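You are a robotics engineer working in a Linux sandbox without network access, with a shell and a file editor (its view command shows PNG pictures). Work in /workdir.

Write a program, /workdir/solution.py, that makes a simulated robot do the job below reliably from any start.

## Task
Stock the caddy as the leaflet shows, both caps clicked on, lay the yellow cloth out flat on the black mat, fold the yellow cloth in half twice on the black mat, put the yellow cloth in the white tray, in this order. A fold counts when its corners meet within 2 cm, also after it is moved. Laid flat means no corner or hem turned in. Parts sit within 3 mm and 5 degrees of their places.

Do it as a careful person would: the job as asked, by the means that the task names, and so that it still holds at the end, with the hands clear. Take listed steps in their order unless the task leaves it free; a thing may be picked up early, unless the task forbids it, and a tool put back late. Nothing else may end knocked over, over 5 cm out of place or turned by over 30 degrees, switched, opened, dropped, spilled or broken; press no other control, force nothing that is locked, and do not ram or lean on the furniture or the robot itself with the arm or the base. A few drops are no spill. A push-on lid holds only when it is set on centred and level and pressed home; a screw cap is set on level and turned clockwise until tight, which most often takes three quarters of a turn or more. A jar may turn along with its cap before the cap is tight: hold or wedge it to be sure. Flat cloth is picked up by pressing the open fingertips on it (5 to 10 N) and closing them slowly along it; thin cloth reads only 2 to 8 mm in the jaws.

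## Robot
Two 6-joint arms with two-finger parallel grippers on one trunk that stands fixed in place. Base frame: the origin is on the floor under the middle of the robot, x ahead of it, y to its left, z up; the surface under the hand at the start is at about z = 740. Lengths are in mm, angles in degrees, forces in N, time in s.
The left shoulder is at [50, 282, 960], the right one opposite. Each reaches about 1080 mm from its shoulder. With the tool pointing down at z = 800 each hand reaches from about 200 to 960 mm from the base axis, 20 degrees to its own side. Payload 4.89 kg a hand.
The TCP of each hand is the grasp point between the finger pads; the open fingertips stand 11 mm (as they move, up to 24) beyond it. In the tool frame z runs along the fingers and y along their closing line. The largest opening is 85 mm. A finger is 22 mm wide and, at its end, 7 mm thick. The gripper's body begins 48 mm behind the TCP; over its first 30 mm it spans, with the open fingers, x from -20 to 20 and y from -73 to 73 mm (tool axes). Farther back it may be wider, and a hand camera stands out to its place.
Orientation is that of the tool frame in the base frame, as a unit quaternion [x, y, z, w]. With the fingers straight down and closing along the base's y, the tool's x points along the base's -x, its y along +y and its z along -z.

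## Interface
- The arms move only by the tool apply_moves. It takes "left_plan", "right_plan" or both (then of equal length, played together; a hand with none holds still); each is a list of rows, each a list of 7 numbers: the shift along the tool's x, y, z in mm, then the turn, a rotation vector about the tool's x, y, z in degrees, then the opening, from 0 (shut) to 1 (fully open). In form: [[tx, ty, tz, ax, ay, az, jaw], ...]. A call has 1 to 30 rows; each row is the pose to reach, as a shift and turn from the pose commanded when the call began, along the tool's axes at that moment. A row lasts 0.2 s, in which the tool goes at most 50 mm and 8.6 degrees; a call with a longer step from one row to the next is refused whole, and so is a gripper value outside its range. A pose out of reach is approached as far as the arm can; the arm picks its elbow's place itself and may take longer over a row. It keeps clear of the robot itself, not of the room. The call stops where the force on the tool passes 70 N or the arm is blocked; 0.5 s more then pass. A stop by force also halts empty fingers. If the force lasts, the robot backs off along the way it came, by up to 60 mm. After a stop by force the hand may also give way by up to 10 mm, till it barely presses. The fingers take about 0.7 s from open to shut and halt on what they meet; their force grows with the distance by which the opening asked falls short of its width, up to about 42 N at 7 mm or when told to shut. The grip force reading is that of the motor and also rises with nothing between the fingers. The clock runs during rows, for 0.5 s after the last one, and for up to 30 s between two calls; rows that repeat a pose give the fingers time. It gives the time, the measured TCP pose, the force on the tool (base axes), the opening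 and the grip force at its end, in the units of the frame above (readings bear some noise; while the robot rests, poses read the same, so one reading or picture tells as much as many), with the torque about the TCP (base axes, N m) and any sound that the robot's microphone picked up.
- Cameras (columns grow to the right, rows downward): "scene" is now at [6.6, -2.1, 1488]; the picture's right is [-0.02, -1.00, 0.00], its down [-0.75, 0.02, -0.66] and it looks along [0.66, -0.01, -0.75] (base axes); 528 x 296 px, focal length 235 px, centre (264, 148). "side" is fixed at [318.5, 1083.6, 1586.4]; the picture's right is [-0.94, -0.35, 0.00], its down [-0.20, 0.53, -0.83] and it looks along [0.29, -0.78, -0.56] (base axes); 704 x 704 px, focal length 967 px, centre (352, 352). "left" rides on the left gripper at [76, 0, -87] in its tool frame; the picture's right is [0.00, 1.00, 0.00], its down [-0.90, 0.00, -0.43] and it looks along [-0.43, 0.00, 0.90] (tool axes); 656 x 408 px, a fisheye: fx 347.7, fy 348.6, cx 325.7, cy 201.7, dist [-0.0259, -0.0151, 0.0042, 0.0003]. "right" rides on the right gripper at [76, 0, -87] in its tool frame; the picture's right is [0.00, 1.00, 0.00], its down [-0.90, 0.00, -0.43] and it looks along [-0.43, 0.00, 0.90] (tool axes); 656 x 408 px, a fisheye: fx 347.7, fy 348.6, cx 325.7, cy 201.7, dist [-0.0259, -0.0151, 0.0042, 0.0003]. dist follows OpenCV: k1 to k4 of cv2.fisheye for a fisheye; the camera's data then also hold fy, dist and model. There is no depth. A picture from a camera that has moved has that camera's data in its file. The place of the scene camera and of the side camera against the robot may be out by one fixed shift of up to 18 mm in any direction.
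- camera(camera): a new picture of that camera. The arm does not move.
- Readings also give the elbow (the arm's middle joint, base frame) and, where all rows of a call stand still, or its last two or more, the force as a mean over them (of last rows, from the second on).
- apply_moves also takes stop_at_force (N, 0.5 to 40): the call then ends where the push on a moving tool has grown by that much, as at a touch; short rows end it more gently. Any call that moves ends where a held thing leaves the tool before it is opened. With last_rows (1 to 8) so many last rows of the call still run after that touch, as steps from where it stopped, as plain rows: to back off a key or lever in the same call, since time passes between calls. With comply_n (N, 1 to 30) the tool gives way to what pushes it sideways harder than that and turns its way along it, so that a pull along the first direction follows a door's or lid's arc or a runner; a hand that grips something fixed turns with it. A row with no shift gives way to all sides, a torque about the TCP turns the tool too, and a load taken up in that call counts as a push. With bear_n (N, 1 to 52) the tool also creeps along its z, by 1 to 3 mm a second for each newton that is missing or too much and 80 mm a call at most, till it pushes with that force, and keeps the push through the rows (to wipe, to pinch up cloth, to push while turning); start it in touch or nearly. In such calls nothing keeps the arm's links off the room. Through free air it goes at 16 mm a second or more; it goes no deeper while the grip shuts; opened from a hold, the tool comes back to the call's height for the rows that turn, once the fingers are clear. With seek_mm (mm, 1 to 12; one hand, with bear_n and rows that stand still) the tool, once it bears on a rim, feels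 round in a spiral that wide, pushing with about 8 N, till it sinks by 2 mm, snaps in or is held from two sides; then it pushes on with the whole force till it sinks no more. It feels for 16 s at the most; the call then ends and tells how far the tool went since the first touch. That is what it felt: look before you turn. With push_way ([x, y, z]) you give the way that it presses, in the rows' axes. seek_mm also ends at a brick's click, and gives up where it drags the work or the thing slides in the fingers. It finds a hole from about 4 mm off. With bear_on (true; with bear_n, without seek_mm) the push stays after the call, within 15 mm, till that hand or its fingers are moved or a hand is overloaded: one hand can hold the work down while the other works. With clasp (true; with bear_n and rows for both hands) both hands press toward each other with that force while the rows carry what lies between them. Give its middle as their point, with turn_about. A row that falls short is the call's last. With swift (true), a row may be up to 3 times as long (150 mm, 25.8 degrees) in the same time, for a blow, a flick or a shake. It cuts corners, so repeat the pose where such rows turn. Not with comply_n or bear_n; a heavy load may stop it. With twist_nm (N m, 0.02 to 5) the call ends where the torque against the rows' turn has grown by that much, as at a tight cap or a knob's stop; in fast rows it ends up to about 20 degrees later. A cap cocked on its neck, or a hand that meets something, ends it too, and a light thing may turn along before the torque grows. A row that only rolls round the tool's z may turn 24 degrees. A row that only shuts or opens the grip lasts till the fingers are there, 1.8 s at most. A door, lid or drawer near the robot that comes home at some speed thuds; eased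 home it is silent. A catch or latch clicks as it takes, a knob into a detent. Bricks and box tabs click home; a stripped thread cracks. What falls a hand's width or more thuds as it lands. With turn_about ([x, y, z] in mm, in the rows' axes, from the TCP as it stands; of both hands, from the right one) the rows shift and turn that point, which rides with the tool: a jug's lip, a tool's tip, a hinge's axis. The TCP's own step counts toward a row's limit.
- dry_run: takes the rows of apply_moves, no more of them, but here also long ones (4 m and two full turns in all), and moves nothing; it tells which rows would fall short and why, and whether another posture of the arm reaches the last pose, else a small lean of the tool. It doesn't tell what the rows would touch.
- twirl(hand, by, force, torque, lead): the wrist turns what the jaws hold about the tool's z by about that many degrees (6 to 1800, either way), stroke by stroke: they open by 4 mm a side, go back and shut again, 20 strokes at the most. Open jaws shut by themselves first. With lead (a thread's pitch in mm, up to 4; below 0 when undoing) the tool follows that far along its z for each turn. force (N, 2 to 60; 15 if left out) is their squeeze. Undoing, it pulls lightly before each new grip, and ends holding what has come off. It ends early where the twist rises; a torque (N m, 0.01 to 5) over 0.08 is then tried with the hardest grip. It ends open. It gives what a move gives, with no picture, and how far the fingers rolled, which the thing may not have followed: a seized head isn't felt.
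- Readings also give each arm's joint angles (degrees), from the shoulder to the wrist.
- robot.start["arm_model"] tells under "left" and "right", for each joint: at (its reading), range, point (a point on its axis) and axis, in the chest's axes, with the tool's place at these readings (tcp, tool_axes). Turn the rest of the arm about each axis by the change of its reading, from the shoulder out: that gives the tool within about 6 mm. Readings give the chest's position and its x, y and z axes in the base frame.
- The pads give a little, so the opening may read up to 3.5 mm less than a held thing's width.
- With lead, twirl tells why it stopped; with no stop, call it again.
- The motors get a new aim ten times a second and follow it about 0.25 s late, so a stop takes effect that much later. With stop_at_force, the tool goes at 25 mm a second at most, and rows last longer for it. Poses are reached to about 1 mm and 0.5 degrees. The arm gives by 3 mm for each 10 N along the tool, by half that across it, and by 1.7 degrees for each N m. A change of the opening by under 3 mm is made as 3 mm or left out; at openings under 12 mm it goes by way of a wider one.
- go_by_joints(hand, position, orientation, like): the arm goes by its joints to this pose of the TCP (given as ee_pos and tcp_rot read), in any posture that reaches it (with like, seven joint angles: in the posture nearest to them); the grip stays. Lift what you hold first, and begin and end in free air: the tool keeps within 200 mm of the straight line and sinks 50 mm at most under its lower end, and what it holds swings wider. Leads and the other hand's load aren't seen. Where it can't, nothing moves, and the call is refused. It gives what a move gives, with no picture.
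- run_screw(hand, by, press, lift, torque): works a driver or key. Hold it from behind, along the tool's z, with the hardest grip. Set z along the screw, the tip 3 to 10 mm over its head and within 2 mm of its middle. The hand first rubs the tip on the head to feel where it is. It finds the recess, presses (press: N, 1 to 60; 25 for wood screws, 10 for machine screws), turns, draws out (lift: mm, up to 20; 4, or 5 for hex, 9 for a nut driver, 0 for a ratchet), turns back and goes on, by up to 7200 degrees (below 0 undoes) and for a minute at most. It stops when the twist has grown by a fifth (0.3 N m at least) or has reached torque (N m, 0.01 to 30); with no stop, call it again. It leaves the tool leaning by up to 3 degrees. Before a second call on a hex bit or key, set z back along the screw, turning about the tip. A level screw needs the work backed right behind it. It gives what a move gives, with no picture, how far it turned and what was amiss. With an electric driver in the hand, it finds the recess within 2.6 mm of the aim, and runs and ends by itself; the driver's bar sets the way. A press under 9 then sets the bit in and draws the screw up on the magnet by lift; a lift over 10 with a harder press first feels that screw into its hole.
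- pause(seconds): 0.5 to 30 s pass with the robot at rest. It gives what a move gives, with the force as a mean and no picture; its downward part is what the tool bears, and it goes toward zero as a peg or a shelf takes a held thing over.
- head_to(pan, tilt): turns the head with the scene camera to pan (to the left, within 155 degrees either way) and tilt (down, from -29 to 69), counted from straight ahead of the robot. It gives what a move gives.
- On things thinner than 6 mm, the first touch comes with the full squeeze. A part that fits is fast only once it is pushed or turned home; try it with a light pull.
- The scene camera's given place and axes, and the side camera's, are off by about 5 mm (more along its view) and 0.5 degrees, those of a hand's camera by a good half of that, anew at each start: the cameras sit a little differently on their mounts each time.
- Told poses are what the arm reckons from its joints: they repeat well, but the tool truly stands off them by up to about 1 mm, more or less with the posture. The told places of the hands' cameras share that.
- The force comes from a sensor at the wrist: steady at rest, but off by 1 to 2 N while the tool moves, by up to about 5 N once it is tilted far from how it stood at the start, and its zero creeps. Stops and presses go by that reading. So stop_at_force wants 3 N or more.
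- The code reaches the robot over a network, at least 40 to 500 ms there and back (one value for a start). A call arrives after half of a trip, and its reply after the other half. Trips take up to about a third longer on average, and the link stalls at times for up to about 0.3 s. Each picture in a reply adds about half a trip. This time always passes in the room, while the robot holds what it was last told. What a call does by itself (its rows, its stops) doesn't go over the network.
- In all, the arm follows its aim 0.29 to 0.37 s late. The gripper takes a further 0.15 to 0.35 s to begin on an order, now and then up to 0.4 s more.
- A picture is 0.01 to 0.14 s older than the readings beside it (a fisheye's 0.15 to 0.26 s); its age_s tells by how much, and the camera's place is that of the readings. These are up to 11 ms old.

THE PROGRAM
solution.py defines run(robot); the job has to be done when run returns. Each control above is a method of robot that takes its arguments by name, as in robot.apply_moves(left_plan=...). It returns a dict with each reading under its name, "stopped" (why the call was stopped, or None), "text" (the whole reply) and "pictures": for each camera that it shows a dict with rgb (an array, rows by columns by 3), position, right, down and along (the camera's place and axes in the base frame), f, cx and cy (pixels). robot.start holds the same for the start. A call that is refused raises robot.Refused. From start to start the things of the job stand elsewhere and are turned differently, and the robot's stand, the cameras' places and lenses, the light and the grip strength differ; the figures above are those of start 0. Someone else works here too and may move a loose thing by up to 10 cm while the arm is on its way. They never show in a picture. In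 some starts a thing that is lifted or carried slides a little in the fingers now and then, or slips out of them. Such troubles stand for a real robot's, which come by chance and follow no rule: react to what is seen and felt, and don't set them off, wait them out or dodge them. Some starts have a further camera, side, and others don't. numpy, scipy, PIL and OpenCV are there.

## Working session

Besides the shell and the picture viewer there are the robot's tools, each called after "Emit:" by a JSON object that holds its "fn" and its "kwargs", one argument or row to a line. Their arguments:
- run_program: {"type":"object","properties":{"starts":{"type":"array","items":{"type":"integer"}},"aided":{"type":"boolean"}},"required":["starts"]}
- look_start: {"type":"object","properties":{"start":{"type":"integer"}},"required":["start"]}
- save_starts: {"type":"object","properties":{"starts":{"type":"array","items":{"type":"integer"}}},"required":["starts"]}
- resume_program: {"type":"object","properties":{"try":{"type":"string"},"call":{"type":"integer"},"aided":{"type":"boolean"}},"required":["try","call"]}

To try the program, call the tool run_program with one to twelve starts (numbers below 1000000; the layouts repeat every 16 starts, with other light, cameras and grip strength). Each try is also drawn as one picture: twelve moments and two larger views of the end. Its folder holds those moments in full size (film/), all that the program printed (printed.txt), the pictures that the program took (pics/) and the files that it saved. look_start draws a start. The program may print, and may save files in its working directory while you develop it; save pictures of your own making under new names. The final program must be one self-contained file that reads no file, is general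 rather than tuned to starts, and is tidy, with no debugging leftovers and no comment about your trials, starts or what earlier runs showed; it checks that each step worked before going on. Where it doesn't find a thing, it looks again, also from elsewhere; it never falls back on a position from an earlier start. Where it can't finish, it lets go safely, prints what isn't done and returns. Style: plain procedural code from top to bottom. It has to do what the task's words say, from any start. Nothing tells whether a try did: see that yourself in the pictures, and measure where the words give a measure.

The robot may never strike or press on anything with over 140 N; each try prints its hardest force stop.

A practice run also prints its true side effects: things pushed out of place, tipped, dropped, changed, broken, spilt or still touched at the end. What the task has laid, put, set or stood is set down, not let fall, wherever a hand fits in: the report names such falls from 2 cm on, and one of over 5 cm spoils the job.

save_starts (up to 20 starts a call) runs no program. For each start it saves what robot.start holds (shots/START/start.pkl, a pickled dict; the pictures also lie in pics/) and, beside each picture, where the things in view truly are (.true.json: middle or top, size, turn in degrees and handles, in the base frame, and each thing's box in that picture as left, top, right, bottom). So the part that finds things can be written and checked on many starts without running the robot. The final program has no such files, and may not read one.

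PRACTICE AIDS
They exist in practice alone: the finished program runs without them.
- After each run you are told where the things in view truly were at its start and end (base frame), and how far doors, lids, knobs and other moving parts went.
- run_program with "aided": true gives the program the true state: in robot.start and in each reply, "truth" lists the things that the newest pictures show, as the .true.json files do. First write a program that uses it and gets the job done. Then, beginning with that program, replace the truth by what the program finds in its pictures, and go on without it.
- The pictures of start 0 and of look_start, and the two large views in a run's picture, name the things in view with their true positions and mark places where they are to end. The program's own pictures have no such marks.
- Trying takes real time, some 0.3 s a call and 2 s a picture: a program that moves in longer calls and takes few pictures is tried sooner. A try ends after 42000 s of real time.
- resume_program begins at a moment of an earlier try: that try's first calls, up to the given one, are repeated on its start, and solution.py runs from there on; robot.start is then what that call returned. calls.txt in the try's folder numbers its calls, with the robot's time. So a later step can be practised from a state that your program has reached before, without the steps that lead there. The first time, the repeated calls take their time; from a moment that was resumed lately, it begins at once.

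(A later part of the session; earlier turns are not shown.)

```bash
cd /workdir && cat src/d_parts.py src/e_caddy.py; python3 summ.py 088
```

```text
# ---------------------------------------------------------------- finding the caddy and its parts

CADDY_HALF = (75.0, 28.0)
CADDY_TOP = 772.5
HOLE_DEPTH = 26.0
HOLES = {"spray": (-47.0, 17.8), "brush": (2.0, 13.3), "tube": (47.0, 10.3)}  # place along the caddy, radius
PARTS_AREA = (280, -300), (1000, 680)

# profile: (height, radius) from the foot up; rings: the circles that show as edges; bands: (height, colours);
# grip: height of the TCP over the foot; width: what the jaws read there.
PARTS = {
    "spray": dict(profile=[(0, 16.2), (1, 17), (75, 17), (80, 13.5), (80.1, 10.5), (91.5, 10.5), (92, 6.7), (103, 6.7)],
                  rings=[(0.5, 16.8), (75, 17), (80, 13.5), (80.1, 10.5), (91.5, 10.5), (103, 6.7)],
                  bands=[(8, "blue"), (25, "blue"), (73, "blue"), (77, "blue"), (87, "white")], crown="white",
                  grip=70.0, width=34.0),
    "brush": dict(profile=[(0, 11.7), (1, 12.5), (51.5, 12.5), (52, 11), (64, 11), (85, 13.5), (93, 9.3)],
                  rings=[(0.5, 12.3), (52, 11), (64, 11), (85, 13.5), (93, 9.3)],
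                  bands=[(10, "brown"), (35, "brown"), (74, "bristle"), (85, "bristle")], crown="bristle",
                  grip=58.0, width=25.0),
    "tube": dict(profile=[(0, 8.7), (1, 9.5), (64.8, 9.5), (66, 8.3), (66.1, 7), (72, 6.5)],
                 rings=[(0.5, 9.3), (66, 8.3)],
                 bands=[(8, "white"), (32, "white"), (58, "white")], crown="green",
                 grip=60.0, width=19.0),
    "white cap": dict(profile=[(0, 13.5), (28, 13.5)], rings=[(0, 13.5), (27.8, 13.3)],
                      bands=[(7, "white"), (22, "white")], crown="white", grip=29.0, width=27.0),
    "red top": dict(profile=[(0, 12), (21, 12)], rings=[(0, 12), (20.8, 11.8)],
                    bands=[(5, "red"), (16, "red")], crown="red", grip=28.0, width=24.0),
}


def height_of(name):
    return PARTS[name]["profile"][-1][0]


def radius_of(name, z):
    return np.interp(z, *np.transpose(PARTS[name]["profile"]), left=0, right=0)


def fit_caddy(views, caddy, stocked, slack, **options):
    rims = [ring(np.array([x, 0, 0]), r) for name, (x, r) in HOLES.items() if name not in stocked]
    *caddy, met = fit_edges(views, lambda eye: joined(rims + frame_edges(*CADDY_HALF, 3, 24)), *caddy, slack, **options)
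    return caddy, met


def caddy_pattern(xy):
    out = outside_box(xy, *CADDY_HALF)
    in_hole = np.any([length(xy - [x, 0]) < r for x, r in HOLES.values()], 0)
    return np.where((out < 0) & ~in_hole, 1, np.where(out < 5, -1, 0))


def part_edges(name, eye, above=-1.0):
    """The edges of a part that show from an eye, in the part's own frame."""
    profile = PARTS[name]["profile"]
    curves = [ring(UP * z, r) for z, r in PARTS[name]["rings"]]
    for (z0, r0), (z1, r1) in zip(profile, profile[1:]):
        slope = (r1 - r0) / (z1 - z0)
        cosine = (r0 + slope * (eye[2] - z0)) / length(eye[:2])
        if z1 - z0 > 7 and abs(cosine) < 0.95:
            for side in (-1, 1):
                out = at(toward(heading(eye) + side * np.degrees(np.arccos(cosine))), 0)
                line = np.linspace(out * r0 + UP * z0, out * r1 + UP * z1, int((z1 - z0) / 3) + 3)[1:-1]
                curves.append((line, np.tile(unit(out * slope + UP), (len(line), 1))))
    points, tangents = joined(curves)
    rays = points[:, None] + np.arange(1.0, 110, 1.5)[:, None] * unit(eye - points)[:, None]
    hidden = (length(rays[..., :2]) < radius_of(name, rays[..., 2]) - 0.15).any(1) | (points[:, 2] < above)
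    return points[~hidden], tangents[~hidden]


def likeness(views, name, feet, axis, above=-1.0):
    """How well the part would explain the views with its foot at each of these places: about 0.5 to 1 where it is."""
    part, top = PARTS[name], height_of(name)
    total, weight = 0.0, 0.0
    for view in views:
        sight = unit(view["position"] - (feet + axis * top / 2))
        side = unit(np.cross(axis, sight))
        front = np.cross(side, axis)
        for z, colour in part["bands"]:
            if z > above:
                middle, r = feet + axis * z, radius_of(name, z)
                inner = np.stack([middle + r * (s * side + np.sqrt(1 - s * s) * front) for s in (-0.75, 0, 0.75)])
                outer = np.stack([middle + s * (r + 4) * side for s in (-1, 1)])
                seen = shown(view, inner).mean(0)
                total += colour_at(view, colour, inner).mean(0) - 0.8 * seen * colour_at(view, colour, outer).mean(0)
                weight += seen
        r = radius_of(name, top)
        middle, beyond = feet + axis * (top - 2), np.cross(sight, side)
        inner = np.stack([middle + 0.7 * r * d for d in (side, -side, front, -front)])
        outer = middle + beyond * (7 + r * np.abs(sight @ axis))[:, None]
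        seen = shown(view, inner).mean(0)
        total += 2 * (colour_at(view, part["crown"], inner).mean(0) - 0.6 * seen * colour_at(view, part["crown"], outer))
        weight += 2 * seen
    return total / np.maximum(weight, 0.45 * len(views) * (len(part["bands"]) + 2))


def fit_part(views, name, foot, axis, slack, above=-1.0):
    """Refine a part's foot and axis on its edges. slack: across and along it (mm), and its lean (degrees)."""
    across, along, lean = slack
    axes = swing(UP, axis + [1e-6, 0, 0])
    steps = [np.arange(-int(2 * s), int(2 * s) + 1) for s in (across, across, along)]
    feet = foot + np.stack(np.meshgrid(*steps), -1).reshape(-1, 3) @ axes.T
    support = 0.0
    for view in views:
        points, tangents = part_edges(name, (view["position"] - foot) @ axes, above)
        support += edge_support(view, feet[:, None] + points @ axes.T, tangents @ axes.T)
    foot, axes, met = fit_edges(views, lambda eye: part_edges(name, eye, above), feet[np.argmax(support)], axes,
                                [across, across, along, lean, lean, 0.01], (3, 2, 1.5))
    return foot, axes[:, 2], met


def is_hollow(views, name, foot):
    """Whether a standing cap has its open end up: its inside is unevenly lit, while its top is even."""
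    disc = np.vstack([ring(foot + UP * height_of(name), share * radius_of(name, 1), 12)[0] for share in (0.3, 0.5, 0.7)])
    levels = [np.percentile(sample(view["smooth"], project(view, disc)).sum(1), (10, 90)) for view in views]
    trace("hollow", name, levels)
    return np.mean([low / high for low, high in levels]) < 0.72


def top_places(views, name, spots, z):
    """Those spots at height z that have the colour of the part's top, with table or mat around them."""
    points = at(spots.reshape(-1, 2), z)
    rim = ring(0, radius_of(name, height_of(name)) - 1, 4)[0]
    shares = [sum(colour_at(view, PARTS[name]["crown"], points + off) for view in views) for off in (0, *rim)]
    points = points[np.maximum(shares[0], np.mean(shares[1:], 0) / 2) > 0.6 * min(len(views), 3) / 3]
    around = at(points[:, None, :2] + 30 * toward(np.arange(0, 360, 45)), TABLE)
    ground = sum(colour_at(view, colour, around).sum(1) for view in views for colour in ("wood", "black"))
    return points[ground > 0.3 * sum(shown(view, around).sum(1) for view in views)]


def search_part(views, name, spots, lying=False):
    """The best (score, foot, axis) for a part that stands, or lies, on the table with its top over one of the spots."""
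    top, guesses = height_of(name), []
    tops = top_places(views, name, spots, TABLE + (PARTS[name]["width"] / 2 if lying else top - 3))
    for axis in at(toward(np.arange(0, 360, 10)), 0) if lying else [UP]:
        feet = tops - axis * (top - 3)
        scores = likeness(views, name, feet, axis)
        for _ in range(4):
            if len(feet):
                guesses.append((scores.max(), feet[scores.argmax()], axis))
                apart = length(feet - feet[scores.argmax()]) > 15
                feet, scores = feet[apart], scores[apart]
    best = 0.0, None, None
    for score, foot, axis in sorted(guesses, key=lambda guess: -guess[0])[:8 if lying else 4]:
        foot, axis, met = fit_part(views, name, foot, axis, (2, 2, 4) if lying else (3, 0.1, 0.01))
        if (score + met) / 2 > best[0]:
            best = (score + met) / 2, foot, axis
    return best


def search_fallen(views, name, spots):
    standing, lying = search_part(views, name, spots), search_part(views, name, spots, lying=True)
    return lying if lying[0] > standing[0] + 0.1 else standing

# ---------------------------------------------------------------- stocking the caddy

CARRY = 866.0  # the height at which a carried part's foot, or a fingertip, clears all the others
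HOSTS = {"white cap": ("spray", 80.5, 103.0), "red top": ("tube", 56.5, 72.0)}  # what it goes on, its seat and top
FLAT_SLACK = [5, 5, 0.01, 0.01, 0.01, 3]
FREE_SPOT = (-60, -40)  # where on the mat a fallen part is stood up again
RIGHTING_YAW = -130.0  # and the way its top is laid for that


def seat_of(caddy, name):
    """Where the foot of a part belongs."""
    place, axes = caddy
    host, z, _ = HOSTS.get(name, (name, 0, 0))
    return place + axes @ [HOLES[host][0], 0, z - HOLE_DEPTH]


def survey(robot, mat, again=False):
    """Views of the table left of the mat; again takes them from other places and of the mat too."""
    spots = [(-130, 410, 90, 25), (10, 230, 90, 6), (140, 410, 90, 25)]
    if again:
        spots = [(80, 330, 0, 8), (-130, 330, 0, 22), (-130, 0, 0, 18), (20, 20, 0, 10)]
    rise(robot, ["left"], 900)
    return [look_from(robot, "left", at(on_mat(mat, x, y), 1110), yaw, pitch) for x, y, yaw, pitch in spots]


def work_yaw(caddy):
    """The yaw for work at the caddy: the fingers across it and the camera at its emptier end."""
    middle = middle_yaw("left", caddy[0])
    return middle + np.clip(wrap(heading(-caddy[1][:, 0]) - middle), -165, 165)


def find_caddy(robot, mat, views, stocked, before=None):
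    """The caddy's top middle and axes. If the views don't show it, more are taken and added to them."""
    yaws = np.arange(0, 360, 5) if before is None else heading(before[1][:, 0]) + np.arange(-85, 90, 5)
    for again in (False, True, None):
        if views:
            middle, yaw, score = match_plan(views, "teal", CADDY_TOP, *PARTS_AREA, caddy_pattern, 90, yaws, 2.5)
            if score > 0.25:
                caddy, met = fit_caddy(views, (at(middle, CADDY_TOP), turn(UP * yaw)), stocked, [5, 5, 0.02, 0.5, 0.3, 3])
                trace("caddy", score, caddy[0], heading(caddy[1][:, 0]), met)
                if met > 0.35:
                    return before if before and length(caddy[0] - before[0]) < 3 else caddy
        if again is not None:
            views += survey(robot, mat, again or len(views) > 1)
    raise Stuck("the caddy was not found")


def calibrate_on_caddy(robot, caddy, views):
    views = look_both_ways(robot, "left", caddy[0], 965) + views[-1:]
    exact, met = fit_caddy(views, caddy, [], [5, 5, 0.02, 1, 0.6, 3], calibrate=True)
    trace("calibrated", exact[0], heading(exact[1][:, 0]), rotvec(swing(UP, exact[1][:, 2])), met, mount["left"])
    return exact


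def obstacles(mat, caddy, stocked, loose):
    """What the hand has to keep off, as upright cylinders (x, y, radius, top)."""
    place, axes = caddy
    things = [(*(place + axes @ [x, y, 0])[:2], 12, CADDY_TOP + 3) for x in range(-65, 66, 13) for y in (-18, 18)]
    things += [(*on_mat(mat, MAT_HALF[0] + 50 + 0.5 * z, y), 10, TABLE + z + 20) for y in range(0, 320, 20) for z in (0, 50, 100, 200)]
    for name, (foot, axis) in {**loose, **{name: (seat_of(caddy, name), UP) for name in stocked}}.items():
        for z in np.linspace(0, height_of(name), 9):
            x, y, level = foot + axis * z
            things.append((x, y, radius_of(name, z), level + 12 * (z < height_of(name) or axis[2] < 0.5)))
    return np.array(things)


def clearance(place, axes, opening, things):
    """The least room beside the hand as it comes down to this pose."""
    half, end = opening / 2, tip(opening)
    boxes = [(0, 11, half + 8, end), (0, 14, half + 17, end - 22), (0, 18, half + 32, end - 40), (0, 21, 70, -48),
             (0, 50, 70, -78), (76, 32, 35, -62)]  # middle and half size in x, half size in y, lowest z
    room = 40.0
    for middle, half_x, half_y, z in boxes:
        corner = place + axes @ [middle, 0, z]
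        near = things[things[:, 3] > corner[2] - abs(axes[2, 0]) * half_x - 4]
        local = np.abs((near[:, :2] - corner[:2]) @ unit(axes[:2, :2].T).T)
        room = np.min(length(np.maximum(local - [half_x, half_y], 0)) - near[:, 2], initial=room)
    return room


def grasp_yaw(place, opening, things, liked, every=5):
    """The yaw, out of those a whole number of steps from the liked one, that leaves the hand enough room."""
    middle = middle_yaw("left", place)
    yaws = middle + np.clip(wrap(liked + np.arange(0, 360, every) - middle), -165, 165)
    return max(yaws, key=lambda yaw: min(clearance(place, down(yaw), opening, things), 20) - abs(yaw - yaws[0]) / 60)


def come_down(robot, place, free_to):
    """Go down to a place, feeling for anything in the way below the height free_to. True if it got there."""
    if pose("left")[0][2] > free_to + 10:
        go(robot, "left", at(place, free_to), ease=2)
    return go(robot, "left", place, step=5, settle=1, stop_at_force=4)


def holds(name):
    return abs(now["left_width"] - PARTS[name]["width"]) < 4 and asked["left"] == 0


def let_go(robot):
    if asked["left"] == 0:
        jaws(robot, ["left"], min(now["left_width"] + 16, FULL))
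    rise(robot, ["left"], CARRY + 24, step=25)


def set_down(robot, place, axes):
    """Put the held part down with the tool in this pose."""
    rise(robot, ["left"], place[2] + CARRY - TABLE, ease=2)
    if go(robot, "left", at(place, pose("left")[0][2]), axes, ease=2):
        come_down(robot, place - UP, place[2] + 25)
    let_go(robot)


def pick_part(robot, name, foot, things, liked_yaw):
    """Take a standing part. Gives its foot and axis in the tool's frame, or None with the hand empty and raised."""
    part, floor = PARTS[name], foot[2]
    opening = part["width"] + 18
    axes = down(grasp_yaw(foot + UP * part["grip"], opening, things, liked_yaw))
    go(robot, "left", at(foot, CARRY + 20), axes, opening, settle=1)
    score, foot, _ = search_part([look(robot, "left")], name, plan_grid(foot[:2] - 12, foot[:2] + 12, 2))
    trace("hover", name, score, foot, foot is not None and clearance(foot + UP * part["grip"], axes, opening, things))
    if score > 0.5 and come_down(robot, at(foot, floor + part["grip"]), CARRY):
        view = look(robot, "left")
        there = likeness([view], name, at(foot, floor)[None], UP)[0]
        foot, _, met = fit_part([view], name, at(foot, floor), UP, (1.5, 0.02, 0.3))
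        trace("between", name, there, foot, met, pose("left")[0])
        if there > 0.3 and met > 0.3:
            if length((foot - pose("left")[0])[:2]) > 1:
                go(robot, "left", at(foot, pose("left")[0][2]))
            jaws(robot, ["left"], 0)
            place, axes = pose("left")
            if holds(name) and rise(robot, ["left"], CARRY + part["grip"], ease=2) and holds(name):
                return (foot - place) @ axes * [1, 0, 1], UP @ axes
    let_go(robot)
    return None


def right_part(robot, mat, name, foot, axis, things):
    """One step toward standing a fallen part up: onto the free mat, or there a quarter turn with the hand leaning."""
    part, spot, way = PARTS[name], on_mat(mat, *FREE_SPOT), RIGHTING_YAW
    opening, lying = part["width"] + 18, abs(axis[2]) < 0.5
    middle = foot + axis * height_of(name) / 2
    yaw = heading(axis) if lying else way
    if length(middle[:2] - spot) > 110 or abs(wrap(yaw - way)) > 25:
        z = tip(part["width"]) + 3 if lying else part["grip"]
        place = at(middle, floor_at(mat, middle) + z)
        grasp = grasp_yaw(place, opening, things, yaw, 180 if lying else 5)
        take, put = (place, down(grasp)), (at(spot, MAT + z), down(grasp + way - yaw))
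    elif lying:
        take = at(foot + axis * part["grip"], MAT + 25), down(yaw, 55)
        put = at(spot, MAT + part["grip"]), down(way, -35)
    else:
        take = at(middle[:2] - (25 - part["width"] / 2) * toward(way), MAT + part["grip"]), down(way, -35)
        put = at(spot, MAT + 25), down(way + 180, 55)
    if go(robot, "left", at(take[0], CARRY + 30), take[1], opening) and come_down(robot, take[0], CARRY):
        jaws(robot, ["left"], 0)
        if holds(name):
            set_down(robot, *put)
    let_go(robot)


def find_held(view, name, held):
    """Where the part sits in the fingers now (its foot and axis in the tool's frame), and whether it has slid."""
    place, axes = pose("left")
    best = first = fit_part([view], name, place + axes @ held[0], axes @ held[1], (0.6, 0.03, 1.0))
    if first[2] < 0.45:
        swung = [axes @ turn([0, lean, 0]) for lean in (0, -8, 8, -16, 16)]
        fits = [fit_part([view], name, place + a @ held[0], a @ held[1], (2, 5, 4)) for a in swung]
        best = max([first] + fits, key=lambda fit: fit[2] + 0.15 * (fit is first))
    trace("held", name, (best[0] - place) @ axes, best[1] @ axes, first[2], best[2])
    return ((best[0] - place) @ axes, best[1] @ axes), best is not first


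def pose_for(held, foot, axis, yaw):
    """The pose of the tool that brings a held part's foot to a place and its axis into a direction."""
    axes = swing(down(yaw) @ held[1], axis) @ down(yaw)
    return foot - axes @ held[0], axes


def sight_seat(view, caddy, stocked, name):
    """The caddy and the part's seat as this close view shows them, or None if the caddy isn't there."""
    caddy, met = fit_caddy([view], caddy, stocked, FLAT_SLACK, reaches=(4, 2.5, 1.5))
    seat = seat_of(caddy, name)
    trace("sight caddy", name, seat, met)
    if name in HOSTS:
        host, z, _ = HOSTS[name]
        foot, axis, met = fit_part([view], host, seat_of(caddy, host), caddy[1][:, 2], (1, 0.1, 0.1), HOLE_DEPTH + 1)
        seat = foot + axis * z
        trace("sight host", name, seat, met)
    return (caddy, seat) if met > 0.3 else None


def gap_to(seat, axis, held):
    place, axes = pose("left")
    return (place + axes @ held[0] - seat) @ axis


def clicked():
    return any(sound in str(now.get("heard", "")) for sound in ("snap", "click"))


def push_home(robot, name, seat, axis, held):
    """Push a part that has entered its seat the rest of the way, a little at a time."""
    for _ in range(10):
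        if clicked() if name in HOSTS else gap_to(seat, axis, held) < 1.5:
            return True
        if gap_to(seat, axis, held) < -5 or now["left_force"][2] > (35 if name in HOSTS else 12):
            break
        shift(robot, "left", -2.5 * axis, settle=1)
        trace("pushed", gap_to(seat, axis, held), now.get("heard"))
    if name in HOSTS:
        return clicked() or press_cap(robot, seat + axis * height_of(name), axis)
    return gap_to(seat, axis, held) < 8


def press_cap(robot, top, axis):
    """Let go of a cap that has been set on and press it home with the shut fingertips."""
    let_go(robot)
    axes = swing(-pose("left")[1][:, 2], axis) @ pose("left")[1]
    go(robot, "left", top + axis * (CARRY + 34 - top[2]), axes)
    jaws(robot, ["left"], 0)
    go(robot, "left", top + axis * (tip(0) - 3), step=5, stop_at_force=4)
    play(robot, {"left": [(*pose("left"), 0)] * 12}, bear_n=52)
    trace("pressed", gap_to(top, axis, [UP * tip(0)]), now.get("heard"))
    home = clicked()
    shift(robot, "left", 30 * axis, step=10)
    return home


def put_in(robot, mat, caddy, stocked, name, gripped):
    """Bring the held part to its seat and push it home. Gives the caddy and whether the part is in."""
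    mouth = HOSTS[name][2] - HOSTS[name][1] if name in HOSTS else HOLE_DEPTH
    nudges = [at(toward(137.5 * k) * 0.45 * np.sqrt(max(k - 1, 0)), 0) for k in range(14)]
    seat, near, held = seat_of(caddy, name), False, gripped
    for _ in range(len(nudges) + 6):
        axis, yaw = caddy[1][:, 2], work_yaw(caddy)
        if near:
            go(robot, "left", *pose_for(held, seat + axis * (mouth + 5), axis, yaw), step=5, settle=2, stop_at_force=6)
        else:
            go(robot, "left", *pose_for(held, seat + axis * (CARRY - seat[2]), axis, yaw), ease=2, settle=2)
        if not holds(name) or not nudges:
            break
        view = look(robot, "left")
        held, slid = find_held(view, name, gripped)
        if slid:
            gripped = held
        sighted = sight_seat(view, caddy, stocked, name)
        if not sighted:
            rise(robot, ["left"], CARRY + held[0][2])
            caddy = find_caddy(robot, mat, [], stocked, caddy)
            seat, near = seat_of(caddy, name), False
            continue
        caddy, seat = sighted
        if slid or not near:
            near = True
            continue
        place, axes = pose_for(held, seat + nudges.pop(0), axis, yaw)
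        depths = np.r_[mouth + np.array([4, 4, 3, 2, 1, 0, -1, -2]), np.arange(mouth - 4, -5, -2.0)]
        play(robot, {"left": [(place + axis * d, axes, 0) for d in depths]}, stop_at_force=5)
        gap = gap_to(seat, axis, held)
        trace("set", name, gap, now.get("heard"), pose("left")[0] + pose("left")[1] @ held[0] - seat - axis * gap)
        if holds(name) and gap < (6 if name in HOSTS else mouth - 10) and push_home(robot, name, seat, axis, held):
            return caddy, True
        if not holds(name):
            break
        if name not in HOSTS and 1.5 < abs(gap - mouth) < 10:
            # The foot stands on the caddy's top, which tells how far it really is from the fingers.
            gripped = held = held[0] + unit(held[0] - CAMERA) * (gap - mouth), held[1]
        shift(robot, "left", axis * max(mouth + 5 - gap_to(seat, axis, held), 3), step=10)
    return caddy, False


def find_parts(views, mat, caddy, names, search):
    """The foot and axis of those of the named parts that the views show loose on the table."""
    spots = plan_grid(*PARTS_AREA, 2.0).reshape(-1, 2)
    x, y = in_mat(mat, spots).T
    spots = spots[(x > -MAT_HALF[0] - 20) & (y > -MAT_HALF[1]) & ((x < MAT_HALF[0] + 20) | (y > MAT_HALF[1]))]
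    spots = spots[outside_box((spots - caddy[0][:2]) @ caddy[1][:2, :2], *CADDY_HALF) > 3]
    loose = {}
    for name in names:
        score, foot, axis = search(views, name, spots)
        trace("part", name, score, foot, axis)
        if score > 0.5:
            loose[name] = foot, axis
            for z in np.arange(0, height_of(name), 10):
                spots = spots[length(spots - (foot + axis * z)[:2]) > PARTS[name]["width"] / 2 + 6]
    return loose


def inspect_part(robot, name, foot, axis):
    """Look closely at a part that may have fallen. Gives its foot and axis."""
    middle = (foot + axis * height_of(name) / 2)[:2]
    views = look_both_ways(robot, "left", middle, 975)
    score, *found = search_fallen(views, name, plan_grid(middle - 70, middle + 70, 2))
    trace("inspected", name, score, *found)
    if score > 0.45:
        foot, axis = found
    if name in HOSTS and axis[2] > 0.5 and is_hollow(views, name, foot):
        return foot + UP * height_of(name), -UP
    if name in HOSTS and axis[2] < 0.5 and axis[:2] @ toward(RIGHTING_YAW) < 0:
        return foot + axis * height_of(name), -axis
    return foot, axis


def shows_seated(views, caddy, stocked, name):
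    capped = any(HOSTS[cap][0] == name for cap in stocked if cap in HOSTS)
    score = likeness(views, name, seat_of(caddy, name)[None], caddy[1][:, 2], -1 if name in HOSTS else HOLE_DEPTH + 4)[0]
    trace("seated", name, score)
    return capped or score > 0.2


def stock_caddy(robot, mat):
    """Put the parts in, in the leaflet's order. Gives the caddy."""
    stocked, caddy, failures = [], None, 0
    while failures < 12:
        views = survey(robot, mat)
        if caddy is None:
            caddy = calibrate_on_caddy(robot, find_caddy(robot, mat, views, stocked), views)
        else:
            caddy = find_caddy(robot, mat, views, stocked, caddy)
        unseen = [name for name in PARTS if name not in stocked or not shows_seated(views, caddy, stocked, name)]
        loose = find_parts(views, mat, caddy, unseen, search_part)
        doubtful = failures or len(loose) < len(unseen)
        if doubtful:
            views += survey(robot, mat, again=True)
            loose = find_parts(views, mat, caddy, unseen, search_fallen)
        stocked = [name for name in stocked if name not in loose]
        if len(stocked) == len(PARTS):
            return caddy
        name = next(name for name in PARTS if name not in stocked)
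        failures += 1
        if name not in loose:
            failures += 3
            continue
        foot, axis = inspect_part(robot, name, *loose.pop(name)) if doubtful else loose.pop(name)
        things = obstacles(mat, caddy, stocked, loose)
        if axis[2] < 0.5:
            right_part(robot, mat, name, foot, axis, things)
            continue
        held = pick_part(robot, name, at(foot, floor_at(mat, foot)), things, work_yaw(caddy))
        if held:
            caddy, seated = put_in(robot, mat, caddy, stocked, name, held)
            if seated:
                stocked, failures = stocked + [name], 0
            elif holds(name):
                set_down(robot, *pose_for(held, at(on_mat(mat, *FREE_SPOT), MAT), UP, 0))
            let_go(robot)
    raise Stuck("the %s could not be put in its place" % name)
224  | open r2 t2 l2 s340 t2 r2 s243 t2 l2 s264 >98@240 | fold1 >99@252g294 l2r2 >49@274g6 | fold2 >50@290g295 l8r2 >26@312g14 | tray >27@330g13 l4r5 >27@355g13
225  | open r2 t2 l2 s334 t2 r2 s252 t2 l2 s262 >99@268 | fold1 >100@280g296 l2r2 >50@302g9 | fold2 >51@319g292 l4r2 >28@342g22 | open r2 t2 SHORT:hover@354 t2 SHORT:hover@361 t14 t2 l2 s234 t2 r2 s253 t9 >87@432 | open r0 r48 r2 t18 t9 t2 l2 s317 t13 >49@500 | open r0 r48 r2 t7 l2 s313 t2 r2 s261 t10 >75@579 | open r0 r48 r3 t4 l0 t2 l2 s287 t10 >32@656 | open r2 t10 l0 t11 l0 t12 t17 >32@730 | open r3 t15 t15 t15
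227  | open r2 t11 t2 l2 s330 t2 >49@224 | open r2 t2 l2 s315 t2 r2 s253 t17 >47@292 | open r0 r48 r4 t13 t3 SHORT:hover@320 t10 t16 >25@344 | open r10 t29 t15 t14 t17 >24@386 | open r3 t20 t2 l2 s311 t4 r2 s253 t2 l2 s261 >98@479 | fold1 >98@491g289 l2r2 >50@513g17 | fold2 >50@530g293 l3r3 >26@552g16 | tray >25@566g16 l5r4 >26@591g14
228  | open r2 t3 t16 t6 l2 s277 t2 r2 s392 >31@230 | open r0 r48 r2 t14 t12 t12 t11 >37@281 | open r3 t10 t8 l0 t10 t18 >28@339 | open r4 t4 l2 s304 t13 >42@385 | open r2 t7 l2 s359 t12 >46@431 | open r2 t3 l2 s329 t15 >51@476 | open r0 r48 r3 t11 t7 l2 s228 t14 >43@536 | open r2 >43@549 | open r0 r48 r2 t3 SHORT:hover@571 t12 l2 s265 t3 >56@611 | open r2 t6 l2
229  | open r2 t2 l2 s359 t2 r2 s254 t2 l2 s260 >99@261 | fold1 >100@277g293 l2r2 >50@299g8 | fold2 >51@317g292 l3r3 >27@339g14 | tray >26@358g17 l5r5 >26@383g15
231  | open r0 r48 r3 t4 l2 s268 t2 r2 s267 t2 l2 s258 >99@273 | fold1 >99@285g294 l2r2 >51@307g7 | fold2 >50@320g291 l2r2 >26@343g16 | tray >27@357g17 l5r4 >26@382g16
232  | open r3 t10 t3 l2 s325 t2 r2 s246 t2 l2 s267 >99@275 | fold1 >99@291g291 l2r2 >49@313g7 | fold2 >50@329g296 l2r2 >27@351g24 | tray >27@369g24 l4r4 >27@394g25
233  | open r3 t5 l5 s309 t2 r2 s227 t2 l2 s254 >98@237 | fold1 >99@249g289 l2r2 >49@271g13 | fold2 >50@284g293 l3r3 >27@306g18 | open r0 r48 r2 t6 l2 s310 t2 r2 s256 t2 l2 s263 >99@404 | fold1 >98@417g293 l2r2 >50@439g16 | fold2 >52@452g299 l3r3 >26@474g26 | open r0 r48 r3 t18 t8 t19 t13 >19@526 | open r2 t2 l2 s343 t15 >59@571 | open r0 r48 r0 r2 t19 t21 t11 t10 >31@631 | open r3 t13 t15 t13 t13 >47@673 | open r2 t2 l2 s285 t16 >40@718 | open r0 r48 r9 t24 t18 t19 t4 l2
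234  | open r4 t12 t2 l2 s272 t2 r2 s225 t2 l2 s256 >98@272 | fold1 >98@284g294 l2r2 >50@306g18 | fold2 >51@322g300 l2r2 >26@344g17 | tray >27@362g24 >27@378g26 l4r4 >27@403g24
235  | open r4 t2 l2 s302 t2 r2 s252 t2 l2 s260 >100@243 | fold1 >99@255g290 l2r2 >51@277g8 | fold2 >50@291g294 l2r3 >28@313g24 | tray >27@327g26 l5r5 >27@352g24
236  | open r2 t2 l2 s394 >33@191 | open r4 t14 t16 t8 t21 >28@233 | open r3 t5 l2 s289 t2 r2 s254 t3 l2 s258 >95@319 | fold1 >97@331g282 l2r2 >49@353g15 | fold2 >50@370g292 l3r9 >26@394g34 | tray >26@412g33 l4r5 >26@437g33
239  | open r9 t5 l2 s337 t2 r2 s234 t2 l2 s261 >100@248 | fold1 >99@264g290 l2r2 >52@286g20 | fold2 >50@302g301 l2r4 >26@325g23 | tray >26@343g25 l5r4 >26@368g141
```

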